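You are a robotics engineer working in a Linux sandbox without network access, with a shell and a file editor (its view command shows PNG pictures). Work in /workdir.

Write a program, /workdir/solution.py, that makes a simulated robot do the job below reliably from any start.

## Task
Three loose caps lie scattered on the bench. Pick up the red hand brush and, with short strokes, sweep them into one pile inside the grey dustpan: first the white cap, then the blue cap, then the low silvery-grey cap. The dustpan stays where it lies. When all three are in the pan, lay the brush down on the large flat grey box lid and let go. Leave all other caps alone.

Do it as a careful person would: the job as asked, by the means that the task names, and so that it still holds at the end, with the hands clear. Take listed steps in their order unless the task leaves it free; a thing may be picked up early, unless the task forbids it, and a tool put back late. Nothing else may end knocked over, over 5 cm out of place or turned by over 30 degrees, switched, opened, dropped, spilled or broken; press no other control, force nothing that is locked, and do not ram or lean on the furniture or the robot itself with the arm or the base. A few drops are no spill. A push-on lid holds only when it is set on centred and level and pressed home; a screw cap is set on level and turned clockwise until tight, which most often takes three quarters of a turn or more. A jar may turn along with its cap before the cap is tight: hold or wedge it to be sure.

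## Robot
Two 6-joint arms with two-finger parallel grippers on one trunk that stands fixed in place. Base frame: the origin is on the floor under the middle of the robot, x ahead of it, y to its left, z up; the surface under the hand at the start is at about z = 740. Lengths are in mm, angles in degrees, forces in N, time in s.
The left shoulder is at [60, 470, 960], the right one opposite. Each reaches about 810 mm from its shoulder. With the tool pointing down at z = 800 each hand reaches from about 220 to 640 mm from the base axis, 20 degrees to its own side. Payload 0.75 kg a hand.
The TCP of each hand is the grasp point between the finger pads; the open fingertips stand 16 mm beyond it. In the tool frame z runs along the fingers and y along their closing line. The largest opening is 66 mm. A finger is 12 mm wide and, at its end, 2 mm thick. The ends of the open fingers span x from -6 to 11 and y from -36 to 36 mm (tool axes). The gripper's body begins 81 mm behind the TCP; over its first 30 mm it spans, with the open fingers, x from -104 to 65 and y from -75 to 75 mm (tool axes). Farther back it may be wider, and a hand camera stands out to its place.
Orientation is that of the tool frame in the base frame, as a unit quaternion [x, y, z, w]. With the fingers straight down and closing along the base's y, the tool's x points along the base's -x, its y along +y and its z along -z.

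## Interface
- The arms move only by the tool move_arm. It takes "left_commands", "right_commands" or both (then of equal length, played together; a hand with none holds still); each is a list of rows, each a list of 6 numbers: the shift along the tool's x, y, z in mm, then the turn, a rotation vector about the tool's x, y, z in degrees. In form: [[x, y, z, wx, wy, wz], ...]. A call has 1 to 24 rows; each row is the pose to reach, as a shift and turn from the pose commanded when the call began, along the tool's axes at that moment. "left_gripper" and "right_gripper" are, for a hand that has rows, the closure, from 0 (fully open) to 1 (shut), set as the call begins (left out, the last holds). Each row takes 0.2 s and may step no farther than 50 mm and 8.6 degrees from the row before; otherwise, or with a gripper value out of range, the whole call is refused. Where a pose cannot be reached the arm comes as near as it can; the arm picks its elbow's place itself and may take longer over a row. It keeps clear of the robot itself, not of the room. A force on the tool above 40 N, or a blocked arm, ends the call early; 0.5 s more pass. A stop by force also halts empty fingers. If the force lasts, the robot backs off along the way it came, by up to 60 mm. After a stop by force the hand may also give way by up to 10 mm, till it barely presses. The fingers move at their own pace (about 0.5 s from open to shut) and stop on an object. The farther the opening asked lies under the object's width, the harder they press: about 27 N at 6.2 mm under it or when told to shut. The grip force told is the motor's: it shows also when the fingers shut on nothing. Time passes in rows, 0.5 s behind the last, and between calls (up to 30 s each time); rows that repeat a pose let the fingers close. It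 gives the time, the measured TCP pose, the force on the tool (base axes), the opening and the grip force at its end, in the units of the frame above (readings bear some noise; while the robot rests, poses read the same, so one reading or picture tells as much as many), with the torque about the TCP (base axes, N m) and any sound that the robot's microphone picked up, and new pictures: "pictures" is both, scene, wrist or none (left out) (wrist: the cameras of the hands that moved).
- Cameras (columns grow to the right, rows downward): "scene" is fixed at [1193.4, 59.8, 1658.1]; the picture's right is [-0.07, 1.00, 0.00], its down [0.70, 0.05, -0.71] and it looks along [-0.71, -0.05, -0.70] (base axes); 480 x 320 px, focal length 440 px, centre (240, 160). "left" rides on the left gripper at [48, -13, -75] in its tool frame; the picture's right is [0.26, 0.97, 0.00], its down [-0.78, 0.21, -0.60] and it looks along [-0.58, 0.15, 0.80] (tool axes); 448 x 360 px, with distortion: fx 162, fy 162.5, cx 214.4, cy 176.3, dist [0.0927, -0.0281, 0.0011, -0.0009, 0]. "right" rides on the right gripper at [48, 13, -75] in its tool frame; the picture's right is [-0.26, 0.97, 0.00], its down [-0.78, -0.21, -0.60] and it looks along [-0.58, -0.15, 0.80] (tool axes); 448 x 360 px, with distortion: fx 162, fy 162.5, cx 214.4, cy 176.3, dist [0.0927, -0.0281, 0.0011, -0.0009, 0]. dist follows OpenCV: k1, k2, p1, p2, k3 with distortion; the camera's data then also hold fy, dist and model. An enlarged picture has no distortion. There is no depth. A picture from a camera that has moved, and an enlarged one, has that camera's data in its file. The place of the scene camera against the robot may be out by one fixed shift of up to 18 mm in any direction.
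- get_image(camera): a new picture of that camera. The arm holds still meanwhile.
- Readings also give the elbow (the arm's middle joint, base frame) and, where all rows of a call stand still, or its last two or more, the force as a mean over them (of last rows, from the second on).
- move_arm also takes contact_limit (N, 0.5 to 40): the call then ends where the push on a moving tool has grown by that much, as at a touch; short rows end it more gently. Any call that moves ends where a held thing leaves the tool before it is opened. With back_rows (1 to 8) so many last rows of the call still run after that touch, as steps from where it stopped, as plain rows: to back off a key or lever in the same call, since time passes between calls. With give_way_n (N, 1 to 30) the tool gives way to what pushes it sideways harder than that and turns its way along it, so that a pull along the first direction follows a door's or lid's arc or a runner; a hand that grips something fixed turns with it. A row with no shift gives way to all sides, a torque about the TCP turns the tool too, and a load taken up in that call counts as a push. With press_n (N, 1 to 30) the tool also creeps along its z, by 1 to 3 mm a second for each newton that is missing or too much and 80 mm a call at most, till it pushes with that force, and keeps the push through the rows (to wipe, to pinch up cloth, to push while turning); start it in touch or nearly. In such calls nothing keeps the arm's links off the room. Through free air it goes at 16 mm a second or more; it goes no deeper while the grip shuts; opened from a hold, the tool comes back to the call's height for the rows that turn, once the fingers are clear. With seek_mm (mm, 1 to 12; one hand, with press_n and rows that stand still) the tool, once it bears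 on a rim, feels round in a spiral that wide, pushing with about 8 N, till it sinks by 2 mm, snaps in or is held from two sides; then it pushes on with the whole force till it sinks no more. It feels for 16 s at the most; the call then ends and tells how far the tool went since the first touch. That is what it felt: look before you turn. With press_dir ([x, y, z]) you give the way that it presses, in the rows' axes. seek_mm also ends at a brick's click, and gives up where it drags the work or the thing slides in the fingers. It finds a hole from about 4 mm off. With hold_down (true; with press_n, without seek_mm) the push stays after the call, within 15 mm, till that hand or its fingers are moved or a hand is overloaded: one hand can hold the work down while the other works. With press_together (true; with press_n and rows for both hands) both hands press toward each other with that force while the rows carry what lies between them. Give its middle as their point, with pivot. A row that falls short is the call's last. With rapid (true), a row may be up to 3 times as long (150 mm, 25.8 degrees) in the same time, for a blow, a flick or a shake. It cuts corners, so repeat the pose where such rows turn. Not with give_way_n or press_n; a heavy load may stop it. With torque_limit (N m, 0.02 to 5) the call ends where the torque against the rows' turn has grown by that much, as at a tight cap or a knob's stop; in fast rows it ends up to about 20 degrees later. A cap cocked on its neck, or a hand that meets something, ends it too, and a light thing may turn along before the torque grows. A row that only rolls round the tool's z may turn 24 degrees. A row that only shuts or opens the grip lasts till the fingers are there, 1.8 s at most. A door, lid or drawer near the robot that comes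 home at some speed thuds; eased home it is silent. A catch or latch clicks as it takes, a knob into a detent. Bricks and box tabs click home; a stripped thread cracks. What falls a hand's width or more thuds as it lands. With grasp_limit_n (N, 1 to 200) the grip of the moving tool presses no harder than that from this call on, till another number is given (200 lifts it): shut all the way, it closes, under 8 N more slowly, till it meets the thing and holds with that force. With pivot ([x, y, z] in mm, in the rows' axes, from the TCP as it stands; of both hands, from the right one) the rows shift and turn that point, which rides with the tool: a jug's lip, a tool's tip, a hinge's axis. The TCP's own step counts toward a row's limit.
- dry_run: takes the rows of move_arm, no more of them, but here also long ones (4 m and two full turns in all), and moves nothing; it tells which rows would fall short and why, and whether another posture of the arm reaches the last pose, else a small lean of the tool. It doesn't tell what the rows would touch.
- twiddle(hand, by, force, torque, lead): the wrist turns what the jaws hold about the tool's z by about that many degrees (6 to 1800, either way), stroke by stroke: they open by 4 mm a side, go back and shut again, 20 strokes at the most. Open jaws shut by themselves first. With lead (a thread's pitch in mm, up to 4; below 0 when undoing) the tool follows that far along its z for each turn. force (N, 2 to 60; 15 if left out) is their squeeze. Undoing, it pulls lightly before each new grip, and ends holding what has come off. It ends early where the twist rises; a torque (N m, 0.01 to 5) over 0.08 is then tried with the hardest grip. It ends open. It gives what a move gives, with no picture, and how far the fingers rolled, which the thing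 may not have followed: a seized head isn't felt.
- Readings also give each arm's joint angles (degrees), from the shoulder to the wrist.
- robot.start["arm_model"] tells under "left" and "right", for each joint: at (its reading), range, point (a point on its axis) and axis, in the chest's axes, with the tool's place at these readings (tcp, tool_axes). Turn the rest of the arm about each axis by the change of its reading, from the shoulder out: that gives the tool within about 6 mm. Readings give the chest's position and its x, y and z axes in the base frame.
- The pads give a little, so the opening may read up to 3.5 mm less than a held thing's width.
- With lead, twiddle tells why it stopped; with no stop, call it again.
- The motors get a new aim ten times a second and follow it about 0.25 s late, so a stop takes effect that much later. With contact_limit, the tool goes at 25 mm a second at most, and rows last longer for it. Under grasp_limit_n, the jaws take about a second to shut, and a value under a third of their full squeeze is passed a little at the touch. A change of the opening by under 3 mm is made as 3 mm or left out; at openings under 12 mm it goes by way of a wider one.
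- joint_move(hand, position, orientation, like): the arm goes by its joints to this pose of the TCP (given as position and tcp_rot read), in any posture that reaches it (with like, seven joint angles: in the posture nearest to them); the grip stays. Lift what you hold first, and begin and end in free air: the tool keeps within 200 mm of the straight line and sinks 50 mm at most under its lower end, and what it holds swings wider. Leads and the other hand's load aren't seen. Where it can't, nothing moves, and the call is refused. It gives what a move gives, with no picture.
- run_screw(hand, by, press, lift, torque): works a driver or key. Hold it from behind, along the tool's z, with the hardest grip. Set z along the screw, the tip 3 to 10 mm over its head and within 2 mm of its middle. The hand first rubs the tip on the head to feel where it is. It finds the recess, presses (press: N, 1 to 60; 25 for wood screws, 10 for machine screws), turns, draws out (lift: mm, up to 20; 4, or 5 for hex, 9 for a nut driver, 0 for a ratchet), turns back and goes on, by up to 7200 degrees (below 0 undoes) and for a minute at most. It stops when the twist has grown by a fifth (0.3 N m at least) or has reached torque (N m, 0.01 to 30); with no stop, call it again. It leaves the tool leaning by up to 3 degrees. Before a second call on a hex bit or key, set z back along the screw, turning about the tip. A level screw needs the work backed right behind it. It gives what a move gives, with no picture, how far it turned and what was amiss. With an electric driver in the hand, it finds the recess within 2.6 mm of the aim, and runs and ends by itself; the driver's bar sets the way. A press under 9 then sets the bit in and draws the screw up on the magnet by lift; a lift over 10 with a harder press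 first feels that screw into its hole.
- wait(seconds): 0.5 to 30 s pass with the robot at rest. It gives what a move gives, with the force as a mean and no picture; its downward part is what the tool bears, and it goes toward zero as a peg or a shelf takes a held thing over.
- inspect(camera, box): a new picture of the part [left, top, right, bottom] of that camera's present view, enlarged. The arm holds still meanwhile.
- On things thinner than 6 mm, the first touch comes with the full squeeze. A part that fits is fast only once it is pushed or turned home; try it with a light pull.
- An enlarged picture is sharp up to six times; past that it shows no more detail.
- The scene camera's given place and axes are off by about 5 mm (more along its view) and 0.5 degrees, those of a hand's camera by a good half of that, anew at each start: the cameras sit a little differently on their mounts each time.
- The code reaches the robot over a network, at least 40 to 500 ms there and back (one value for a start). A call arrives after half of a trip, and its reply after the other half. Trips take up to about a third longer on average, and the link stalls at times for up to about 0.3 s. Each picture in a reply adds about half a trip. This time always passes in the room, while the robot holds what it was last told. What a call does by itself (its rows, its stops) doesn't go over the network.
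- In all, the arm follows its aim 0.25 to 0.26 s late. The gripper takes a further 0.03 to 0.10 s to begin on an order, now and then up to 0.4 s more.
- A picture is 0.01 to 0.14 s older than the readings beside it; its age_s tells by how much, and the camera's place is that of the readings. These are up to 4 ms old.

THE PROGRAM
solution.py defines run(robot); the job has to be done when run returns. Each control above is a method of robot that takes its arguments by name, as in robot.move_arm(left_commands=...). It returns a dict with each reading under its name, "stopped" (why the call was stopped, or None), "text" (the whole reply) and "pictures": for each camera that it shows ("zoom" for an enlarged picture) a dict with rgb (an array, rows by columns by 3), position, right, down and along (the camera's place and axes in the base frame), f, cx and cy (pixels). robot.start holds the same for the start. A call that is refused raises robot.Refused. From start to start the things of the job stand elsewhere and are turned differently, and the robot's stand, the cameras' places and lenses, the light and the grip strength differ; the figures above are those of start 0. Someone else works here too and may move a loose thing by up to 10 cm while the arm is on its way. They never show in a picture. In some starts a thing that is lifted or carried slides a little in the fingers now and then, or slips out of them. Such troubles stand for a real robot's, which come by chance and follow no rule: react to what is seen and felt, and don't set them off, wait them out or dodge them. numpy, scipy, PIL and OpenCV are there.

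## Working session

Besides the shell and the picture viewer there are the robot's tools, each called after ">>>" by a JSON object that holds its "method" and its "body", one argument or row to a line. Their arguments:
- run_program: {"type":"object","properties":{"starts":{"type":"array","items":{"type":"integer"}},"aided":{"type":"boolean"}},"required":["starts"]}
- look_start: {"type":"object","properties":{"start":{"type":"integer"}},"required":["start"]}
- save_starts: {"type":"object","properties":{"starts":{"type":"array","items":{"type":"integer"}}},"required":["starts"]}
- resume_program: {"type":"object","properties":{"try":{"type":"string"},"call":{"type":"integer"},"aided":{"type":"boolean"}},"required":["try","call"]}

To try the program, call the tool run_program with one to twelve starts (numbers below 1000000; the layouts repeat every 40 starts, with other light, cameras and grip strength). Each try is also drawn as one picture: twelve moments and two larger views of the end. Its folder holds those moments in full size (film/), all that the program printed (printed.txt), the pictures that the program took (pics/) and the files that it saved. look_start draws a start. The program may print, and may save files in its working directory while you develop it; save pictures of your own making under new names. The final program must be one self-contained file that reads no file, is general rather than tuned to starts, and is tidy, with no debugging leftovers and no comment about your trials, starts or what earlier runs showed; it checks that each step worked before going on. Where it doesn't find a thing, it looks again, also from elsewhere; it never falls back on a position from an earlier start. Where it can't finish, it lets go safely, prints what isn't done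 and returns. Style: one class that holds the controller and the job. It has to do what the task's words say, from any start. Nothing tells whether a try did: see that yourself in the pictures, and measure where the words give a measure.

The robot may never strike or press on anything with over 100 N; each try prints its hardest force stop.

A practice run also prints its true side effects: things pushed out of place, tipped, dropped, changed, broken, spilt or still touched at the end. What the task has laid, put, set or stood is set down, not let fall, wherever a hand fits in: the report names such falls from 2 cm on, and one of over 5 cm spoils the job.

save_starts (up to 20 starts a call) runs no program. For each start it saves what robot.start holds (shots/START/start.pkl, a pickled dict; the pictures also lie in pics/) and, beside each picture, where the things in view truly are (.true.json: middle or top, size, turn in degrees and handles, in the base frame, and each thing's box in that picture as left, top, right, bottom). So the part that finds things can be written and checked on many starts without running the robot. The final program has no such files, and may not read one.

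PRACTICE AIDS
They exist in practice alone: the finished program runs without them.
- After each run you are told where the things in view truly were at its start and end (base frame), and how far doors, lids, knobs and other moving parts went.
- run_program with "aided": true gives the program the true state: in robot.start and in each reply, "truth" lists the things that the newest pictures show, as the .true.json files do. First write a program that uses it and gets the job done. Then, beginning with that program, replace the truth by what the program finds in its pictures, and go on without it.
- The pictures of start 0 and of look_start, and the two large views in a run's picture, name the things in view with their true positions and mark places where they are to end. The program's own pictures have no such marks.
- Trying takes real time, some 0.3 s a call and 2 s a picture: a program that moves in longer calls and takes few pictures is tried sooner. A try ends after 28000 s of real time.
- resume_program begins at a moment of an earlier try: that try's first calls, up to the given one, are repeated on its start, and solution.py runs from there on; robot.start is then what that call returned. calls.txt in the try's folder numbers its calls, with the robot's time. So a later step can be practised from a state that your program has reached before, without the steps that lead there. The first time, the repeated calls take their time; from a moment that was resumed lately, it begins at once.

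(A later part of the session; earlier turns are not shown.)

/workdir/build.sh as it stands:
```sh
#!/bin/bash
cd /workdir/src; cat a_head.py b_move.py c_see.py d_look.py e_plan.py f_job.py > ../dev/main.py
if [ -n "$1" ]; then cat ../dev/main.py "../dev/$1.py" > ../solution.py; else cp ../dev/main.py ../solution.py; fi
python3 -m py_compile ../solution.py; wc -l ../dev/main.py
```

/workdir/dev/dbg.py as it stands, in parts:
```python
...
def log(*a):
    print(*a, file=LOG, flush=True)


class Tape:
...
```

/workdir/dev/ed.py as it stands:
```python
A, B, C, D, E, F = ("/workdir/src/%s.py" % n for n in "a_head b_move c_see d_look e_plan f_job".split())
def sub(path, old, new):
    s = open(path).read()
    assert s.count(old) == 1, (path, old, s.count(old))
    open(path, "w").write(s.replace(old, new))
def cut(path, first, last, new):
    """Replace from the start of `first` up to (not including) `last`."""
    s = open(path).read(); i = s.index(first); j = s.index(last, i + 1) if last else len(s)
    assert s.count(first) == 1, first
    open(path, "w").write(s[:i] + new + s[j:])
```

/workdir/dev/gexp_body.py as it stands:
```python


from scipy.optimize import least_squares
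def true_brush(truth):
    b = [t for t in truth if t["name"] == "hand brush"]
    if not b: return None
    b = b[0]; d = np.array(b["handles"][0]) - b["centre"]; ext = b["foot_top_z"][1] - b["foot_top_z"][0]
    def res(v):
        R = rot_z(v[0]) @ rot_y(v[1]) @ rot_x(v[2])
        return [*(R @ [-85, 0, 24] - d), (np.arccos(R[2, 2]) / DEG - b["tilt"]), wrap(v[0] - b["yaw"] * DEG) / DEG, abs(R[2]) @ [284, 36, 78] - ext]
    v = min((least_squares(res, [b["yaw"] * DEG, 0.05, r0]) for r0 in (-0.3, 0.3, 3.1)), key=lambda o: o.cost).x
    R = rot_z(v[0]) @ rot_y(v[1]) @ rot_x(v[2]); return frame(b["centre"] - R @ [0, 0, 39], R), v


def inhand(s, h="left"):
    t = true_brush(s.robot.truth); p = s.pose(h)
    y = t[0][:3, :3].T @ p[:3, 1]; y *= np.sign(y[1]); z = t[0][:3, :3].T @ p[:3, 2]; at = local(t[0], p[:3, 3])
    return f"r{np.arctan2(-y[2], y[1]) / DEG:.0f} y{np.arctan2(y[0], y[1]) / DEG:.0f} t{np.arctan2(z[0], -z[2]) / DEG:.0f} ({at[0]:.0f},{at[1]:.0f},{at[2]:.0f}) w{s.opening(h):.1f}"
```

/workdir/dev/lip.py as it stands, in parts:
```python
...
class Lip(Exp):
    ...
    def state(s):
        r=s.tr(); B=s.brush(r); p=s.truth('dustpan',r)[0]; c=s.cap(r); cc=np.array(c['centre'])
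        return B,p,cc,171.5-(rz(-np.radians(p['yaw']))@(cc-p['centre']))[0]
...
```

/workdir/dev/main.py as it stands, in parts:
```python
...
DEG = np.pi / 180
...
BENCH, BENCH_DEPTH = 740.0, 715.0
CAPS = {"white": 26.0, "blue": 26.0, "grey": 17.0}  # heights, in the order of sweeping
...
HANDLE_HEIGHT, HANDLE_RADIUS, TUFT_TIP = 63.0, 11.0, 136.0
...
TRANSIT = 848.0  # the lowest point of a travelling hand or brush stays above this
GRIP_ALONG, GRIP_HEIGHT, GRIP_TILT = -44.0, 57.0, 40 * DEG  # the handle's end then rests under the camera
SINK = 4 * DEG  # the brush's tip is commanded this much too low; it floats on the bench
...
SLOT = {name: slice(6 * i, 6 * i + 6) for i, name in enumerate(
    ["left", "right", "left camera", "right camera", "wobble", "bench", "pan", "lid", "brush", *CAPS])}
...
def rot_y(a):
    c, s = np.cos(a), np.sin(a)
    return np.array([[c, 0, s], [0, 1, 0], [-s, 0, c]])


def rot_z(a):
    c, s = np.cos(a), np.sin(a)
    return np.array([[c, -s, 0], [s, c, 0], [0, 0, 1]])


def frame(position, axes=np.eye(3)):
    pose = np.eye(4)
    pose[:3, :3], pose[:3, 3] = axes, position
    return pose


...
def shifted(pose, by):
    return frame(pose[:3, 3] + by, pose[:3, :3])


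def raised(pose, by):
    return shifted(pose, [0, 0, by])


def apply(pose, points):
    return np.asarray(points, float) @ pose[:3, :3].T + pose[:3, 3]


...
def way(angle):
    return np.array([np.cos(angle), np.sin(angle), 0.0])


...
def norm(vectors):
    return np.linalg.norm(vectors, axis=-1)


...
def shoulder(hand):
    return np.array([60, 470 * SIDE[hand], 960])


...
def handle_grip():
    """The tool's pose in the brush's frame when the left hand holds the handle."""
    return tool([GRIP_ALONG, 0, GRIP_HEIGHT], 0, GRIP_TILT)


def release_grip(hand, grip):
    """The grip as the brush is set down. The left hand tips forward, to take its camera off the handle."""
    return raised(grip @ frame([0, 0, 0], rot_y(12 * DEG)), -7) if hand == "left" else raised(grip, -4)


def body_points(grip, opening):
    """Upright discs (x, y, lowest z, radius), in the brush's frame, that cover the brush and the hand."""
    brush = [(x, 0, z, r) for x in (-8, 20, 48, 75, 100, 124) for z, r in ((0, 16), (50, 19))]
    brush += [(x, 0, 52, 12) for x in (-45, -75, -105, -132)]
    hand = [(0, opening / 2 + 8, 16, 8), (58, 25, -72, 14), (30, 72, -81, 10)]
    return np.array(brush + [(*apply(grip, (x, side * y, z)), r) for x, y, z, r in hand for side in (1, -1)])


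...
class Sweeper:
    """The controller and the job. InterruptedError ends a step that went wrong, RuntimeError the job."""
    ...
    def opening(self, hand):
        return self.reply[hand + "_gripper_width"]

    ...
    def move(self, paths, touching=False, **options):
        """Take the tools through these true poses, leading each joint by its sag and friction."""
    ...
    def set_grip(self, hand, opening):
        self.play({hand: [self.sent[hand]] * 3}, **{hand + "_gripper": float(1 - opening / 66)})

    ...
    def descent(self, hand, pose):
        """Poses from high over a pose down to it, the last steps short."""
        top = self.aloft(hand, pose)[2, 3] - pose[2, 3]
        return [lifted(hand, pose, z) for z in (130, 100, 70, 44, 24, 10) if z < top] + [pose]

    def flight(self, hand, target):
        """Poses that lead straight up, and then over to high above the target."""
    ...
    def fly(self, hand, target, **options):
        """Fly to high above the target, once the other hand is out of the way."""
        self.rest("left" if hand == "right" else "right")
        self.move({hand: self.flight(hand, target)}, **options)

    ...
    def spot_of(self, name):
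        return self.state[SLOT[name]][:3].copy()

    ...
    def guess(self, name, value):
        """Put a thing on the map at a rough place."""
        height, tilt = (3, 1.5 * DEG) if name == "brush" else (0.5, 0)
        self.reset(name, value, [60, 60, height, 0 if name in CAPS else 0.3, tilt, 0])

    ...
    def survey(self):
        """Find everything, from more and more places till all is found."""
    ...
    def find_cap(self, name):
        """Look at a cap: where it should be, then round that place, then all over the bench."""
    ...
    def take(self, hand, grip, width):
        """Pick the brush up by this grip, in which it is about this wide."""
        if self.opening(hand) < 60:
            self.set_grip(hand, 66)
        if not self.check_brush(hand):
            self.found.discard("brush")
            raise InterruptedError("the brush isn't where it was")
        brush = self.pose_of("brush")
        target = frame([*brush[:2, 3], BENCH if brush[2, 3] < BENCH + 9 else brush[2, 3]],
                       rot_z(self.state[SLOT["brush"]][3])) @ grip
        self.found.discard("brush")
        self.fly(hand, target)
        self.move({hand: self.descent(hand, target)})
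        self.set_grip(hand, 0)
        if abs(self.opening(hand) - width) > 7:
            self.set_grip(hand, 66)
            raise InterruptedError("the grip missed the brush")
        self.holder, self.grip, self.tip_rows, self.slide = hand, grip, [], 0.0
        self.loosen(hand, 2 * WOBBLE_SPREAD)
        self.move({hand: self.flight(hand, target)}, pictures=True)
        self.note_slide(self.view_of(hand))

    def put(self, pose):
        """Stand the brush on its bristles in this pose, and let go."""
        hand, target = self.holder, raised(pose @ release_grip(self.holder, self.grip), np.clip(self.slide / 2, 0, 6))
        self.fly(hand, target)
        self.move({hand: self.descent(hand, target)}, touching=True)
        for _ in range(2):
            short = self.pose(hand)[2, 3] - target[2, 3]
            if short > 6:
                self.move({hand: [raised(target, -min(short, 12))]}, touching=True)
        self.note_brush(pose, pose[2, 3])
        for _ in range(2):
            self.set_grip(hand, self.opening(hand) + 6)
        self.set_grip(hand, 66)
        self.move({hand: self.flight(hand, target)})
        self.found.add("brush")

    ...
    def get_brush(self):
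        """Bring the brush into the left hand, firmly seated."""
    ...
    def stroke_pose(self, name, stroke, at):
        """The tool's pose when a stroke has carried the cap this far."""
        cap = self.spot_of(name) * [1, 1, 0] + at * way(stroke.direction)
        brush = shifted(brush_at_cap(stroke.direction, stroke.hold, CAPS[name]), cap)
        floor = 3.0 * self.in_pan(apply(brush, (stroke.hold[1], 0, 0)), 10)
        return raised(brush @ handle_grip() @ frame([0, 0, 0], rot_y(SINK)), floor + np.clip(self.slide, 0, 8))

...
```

```bash
cd /workdir/dev && python3 - <<'EOF'
from ed import *
sub(A, "GRIP_ALONG, GRIP_HEIGHT, GRIP_TILT = -44.0, 57.0, 40 * DEG", "GRIP_ALONG, GRIP_HEIGHT, GRIP_TILT = -42.0, 61.0, 40 * DEG")
cut(A, "def release_grip", "def body_points", '''def eased(hand, grip):
    """The grip as the fingers shut or open: the left hand tips forward, to keep its camera off the handle."""
    return tipped(grip, 7 * DEG * (hand == "left"))


''')
sub(A, "def apply(pose, points):", '''def tipped(pose, angle):
    return pose @ frame([0, 0, 0], rot_y(angle))


def apply(pose, points):''')
sub(E, "release_grip(hand, grip)", "eased(hand, grip)")
sub(F, "raised(pose @ release_grip(self.holder, self.grip), np.clip(self.slide / 2, 0, 6))", "raised(pose @ eased(self.holder, self.grip), np.clip(self.slide / 2, 0, 6) - 4)")
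sub(F, '''        for _ in range(2):
            self.set_grip(hand, self.opening(hand) + 6)
''', '''        self.set_grip(hand, self.opening(hand) + 8)
''')
sub(F, "rot_z(self.state[SLOT[\"brush\"]][3])) @ grip\n", "rot_z(self.state[SLOT[\"brush\"]][3])) @ raised(eased(hand, grip), 3)\n")
sub(F, '''        self.set_grip(hand, 0)
        if abs(self.opening(hand) - width) > 7:
''', '''        self.set_grip(hand, 0)
        if hand == "left" and 15 < self.opening(hand) < 20.6:  # the handle lies behind the pads, where it can roll
            self.set_grip(hand, 40)
            self.move({hand: [raised(target, 7)]})
            self.set_grip(hand, 0)
        if abs(self.opening(hand) - width) > 7:
''')
sub(F, "raised(brush @ handle_grip() @ frame([0, 0, 0], rot_y(SINK)), floor", "raised(tipped(brush @ handle_grip(), SINK), floor")
EOF
cat dbg.py gexp_body.py > hexp.py; cat >> hexp.py <<'EOF'


def cap_truth(s, name):
    kind = "short-shot cap" if name == "grey" else "ribbed cap"
    t = min([t for t in s.robot.truth if t["name"] == kind], key=lambda t: norm(np.array(t["centre"][:2]) - s.spot_of(name)[:2]))
    return np.array(t["centre"], float), t.get("tilt")


def run(robot):
    s = Sweeper(Tape(robot)); s.robot.me = s; h = "left"
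    try:
        s.survey(); s.get_brush()
        trials = [("white", 20, 180, 8, 60), ("white", 10, 90, 10, 40), ("white", 10, -90, 10, 40), ("white", 20, 0, 0, 40), ("white", 10, 180, 10, 40), ("white", 3, 0, 10, 40),
                  ("white", 20, 90, 0, 40), ("white", 20, -90, 0, 40), ("white", 3, 180, 10, 40), ("white", 20, 45, 0, 40), ("white", 20, -135, 0, 40),
                  ("grey", 20, 0, 0, 50), ("grey", 20, 90, 0, 40), ("grey", 10, -90, 10, 40), ("grey", 20, 180, 8, 40)]
        for name, pitch, turn, ahead, L in trials:
            s.find_cap(name); cap = s.spot_of(name); c0, _ = cap_truth(s, name)
            w = cap - shoulder(h); heading = np.arctan2(w[1], w[0]); d = way(heading + turn * DEG)
            z = max(3, CAPS[name] - (27 + ahead) * np.tan(pitch * DEG))
            pose = tipped(frame(cap + ahead * way(heading) + [0, 0, z], rot_z(heading) @ rot_y(pitch * DEG)) @ frame([-TUFT_TIP, 0, 0]) @ handle_grip(), SINK)
            s.fly(h, pose); s.move({h: s.descent(h, pose)}, touching=True)
            b = true_brush(s.robot.truth); tip0 = apply(b[0], (136, 0, 0)); c1, _ = cap_truth(s, name)
            s.move({h: [shifted(pose, d * x) for x in np.arange(20, L + 1, 20).tolist() + [L, L]]}, touching=True)
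            b = true_brush(s.robot.truth); tip1 = apply(b[0], (136, 0, 0))
            s.state[SLOT[name]][:3] += L * d; c2, tilt = cap_truth(s, name)
            s.move({h: s.flight(h, shifted(pose, L * d))}); c3, _ = cap_truth(s, name)
            R = rot_z(-heading); D = rot_z(-heading - turn * DEG)
            log(f"EXP {name} p{pitch} dir{turn} L{L}: tip-cap {R @ (tip0 - c1 * [1, 1, 0] - [0, 0, BENCH])} -> {R @ (tip1 - c2 * [1, 1, 0] - [0, 0, BENCH])} pitch {b[1][1] / DEG:.0f} moved {(D @ (c3 - c0))[:2]} tilt {tilt} lift {norm(c3 - c2):.0f} | {inhand(s)}")
            s.guess(name, [*s.spot_of(name), 0, 0, 0])
    except Exception:
        log(traceback.format_exc())
EOF
cd ..; ./build.sh hexp
```

```text
1462 ../dev/main.py
```

>>> {"method": "run_program", "body": {
  "starts": [0,86],
  "aided": true
}}

```text
start 0: the program ran to its end; ended at 220 s after 99 calls; force stops 0; side effects: hand brush is still touched; picture: runs/038_start0/film.png
truly, at the start (base frame, mm): hand brush middle [349.0, -351.0, 779.0], turned -46.0 degrees; ribbed cap middle [607.0, -54.0, 753.0], turned -121.0 degrees; dustpan middle [494.0, 318.0, 772.0], turned -87.0 degrees; ribbed cap middle [436.0, -46.0, 753.0], turned 19.0 degrees; short-shot cap middle [331.0, 56.0, 748.0], turned 116.0 degrees; packing box lid middle [620.0, -324.0, 749.0], turned 85.0 degrees; left bench drawer middle [383.0, 100.0, 616.0], slid to 0.0 (shut 0.0, open 360.0)
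truly, at the end (base frame, mm): hand brush middle [263.0, 167.0, 935.0], turned -55.0 degrees; ribbed cap middle [487.0, 37.0, 753.0], turned -96.0 degrees; dustpan middle [494.0, 318.0, 772.0], turned -87.0 degrees; ribbed cap middle [436.0, -46.0, 753.0], turned 19.0 degrees; short-shot cap middle [325.0, 83.0, 748.0], turned 95.0 degrees; packing box lid middle [620.0, -324.0, 749.0], turned 85.0 degrees; marker pen middle [540.0, -700.0, 749.0], turned -70.0 degrees
truly, parts that move: left bench drawer slides from 0 (shut) to 360 (open) mm: 0 at the start, 0 to 0 on the way, 0 at the end; right bench drawer slides from 0 (shut) to 360 (open) mm: 0 at the start, 0 to 0 on the way, 0 at the end

start 86: the program ran to its end; ended at 61 s after 21 calls; force stops 0; side effects: none; picture: runs/038_start86/film.png
truly, at the start (base frame, mm): hand brush middle [322.0, -199.0, 779.0], turned 41.0 degrees; ribbed cap middle [607.0, 80.0, 753.0], turned -39.0 degrees; dustpan middle [538.0, 385.0, 772.0], turned -23.0 degrees; ribbed cap middle [462.0, 77.0, 753.0], turned -147.0 degrees; short-shot cap middle [256.0, 123.0, 748.0], turned -10.0 degrees; packing box lid middle [597.0, -276.0, 749.0], turned -81.0 degrees; left bench drawer middle [383.0, 200.0, 616.0], slid to 0.0 (shut 0.0, open 360.0); right bench drawer middle [383.0, -350.0, 616.0], slid to 0.0 (shut 0.0, open 360.0)
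truly, at the end (base frame, mm): hand brush middle [405.0, 60.0, 770.0], turned -2.0 degrees; ribbed cap middle [607.0, 80.0, 753.0], turned -39.0 degrees; dustpan middle [538.0, 385.0, 772.0], turned -23.0 degrees; ribbed cap middle [452.0, 254.0, 753.0], turned -164.0 degrees; short-shot cap middle [256.0, 123.0, 748.0], turned -10.0 degrees; packing box lid middle [597.0, -276.0, 749.0], turned -81.0 degrees; marker pen middle [540.0, -600.0, 749.0], turned -70.0 degrees
truly, parts that move: left bench drawer slides from 0 (shut) to 360 (open) mm: 0 at the start, 0 to 0 on the way, 0 at the end; right bench drawer slides from 0 (shut) to 360 (open) mm: 0 at the start, 0 to 0 on the way, 0 at the end
```

```bash
cd /workdir; for n in 0 86; do echo $n; grep -A18 "Traceback" runs/038_start$n/log.txt | tail -3; grep "EXP\|take" runs/038_start$n/log.txt | cut -c5- | sed 's/  */ /g'; done
```

```text
0
42s] take right w 35.6 tip []
69s] take left w 21.4 tip [np.int64(202)]
white p20 dir180 L60: tip-cap [11.1 3.3 9.1] -> [ 5.1 1.9 11.4] pitch 21 moved [70. -2.4] tilt 21 lift 16 | r1 y1 t39 (-45,0,61) w21.4
white p10 dir90 L40: tip-cap [ 9.3 1.4 16.7] -> [ 8.3 18.3 14.7] pitch 13 moved [34.8 5.5] tilt 33 lift 20 | r1 y0 t39 (-45,1,60) w21.4
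white p10 dir-90 L40: tip-cap [12.7 -1.5 16.3] -> [ 12.6 -12.8 16.7] pitch 12 moved [33.1 -3.1] tilt 23 lift 13 | r2 y0 t39 (-45,1,60) w21.4
white p20 dir0 L40: tip-cap [ 2.5 -3.5 14. ] -> [17.5 0.1 8.4] pitch 23 moved [20.4 -8.2] tilt 0 lift 0 | r2 y-0 t39 (-45,1,62) w21.4
white p10 dir180 L40: tip-cap [15.7 -4.4 14.7] -> [ 1.7 -1.2 14. ] pitch 13 moved [39.6 3.8] tilt 42 lift 20 | r-2 y0 t39 (-44,1,61) w21.4
white p3 dir0 L40: tip-cap [ 9.8 0.6 23.2] -> [24.1 1. 21.9] pitch 5 moved [24.8 1.8] tilt 0 lift 0 | r-0 y1 t39 (-45,0,62) w21.4
white p20 dir90 L40: tip-cap [ 7.5 -5.2 10.1] -> [ 6.6 12.2 10.5] pitch 22 moved [31.2 11.1] tilt 20 lift 16 | r-0 y0 t40 (-45,0,62) w21.4
white p20 dir-90 L40: tip-cap [ 6.4 -3.3 10. ] -> [ 5.3 -11.6 10.3] pitch 23 moved [ 35.4 -12.7] tilt 24 lift 14 | r-0 y0 t40 (-45,1,62) w21.4
white p3 dir180 L40: tip-cap [14.2 -5. 22. ] -> [ 2.4 0.2 15.5] pitch 5 moved [26.2 -0.8] tilt 50 lift 18 | r0 y0 t40 (-44,0,61) w21.4
white p20 dir45 L40: tip-cap [ 6.3 -2.7 10.4] -> [16.3 5.1 8.6] pitch 23 moved [23. 5.9] tilt 0 lift 1 | r-0 y0 t40 (-44,1,62) w21.4
white p20 dir-135 L40: tip-cap [4.5 0. 9.9] -> [ 4.4 -8.2 10.1] pitch 22 moved [ 49.6 -10.9] tilt 22 lift 15 | r2 y-0 t40 (-44,0,62) w21.4
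grey p20 dir0 L50: tip-cap [0.5 2.3 5.5] -> [17.2 -0.3 0.1] pitch 23 moved [28. 4.2] tilt 0 lift 0 | r-2 y1 t40 (-45,-0,60) w21.4
grey p20 dir90 L40: tip-cap [1.3 0.8 5.2] -> [11.7 10.7 3.2] pitch 22 moved [29.8 13.6] tilt 4 lift 2 | r-0 y-0 t40 (-45,0,61) w21.4
grey p10 dir-90 L40: tip-cap [9.1 6. 9.1] -> [ 10.5 -16.6 6.1] pitch 12 moved [24.8 1.1] tilt 10 lift 10 | r0 y0 t40 (-44,1,61) w21.4
grey p20 dir180 L40: tip-cap [ 7.1 -3.3 4.7] -> [ 8.4 -2.3 3.9] pitch 20 moved [42.7 -1. ] tilt 5 lift 4 | r-2 y1 t37 (-43,0,60) w21.4
86
    raise InterruptedError("the brush isn't where it was")
InterruptedError: the brush isn't where it was

38s] take right w 33.8 tip []
61s] take raised the brush isn't where it was
self.take("left", handle_grip(), 21)
le "solution.py", line 1232, in take
```

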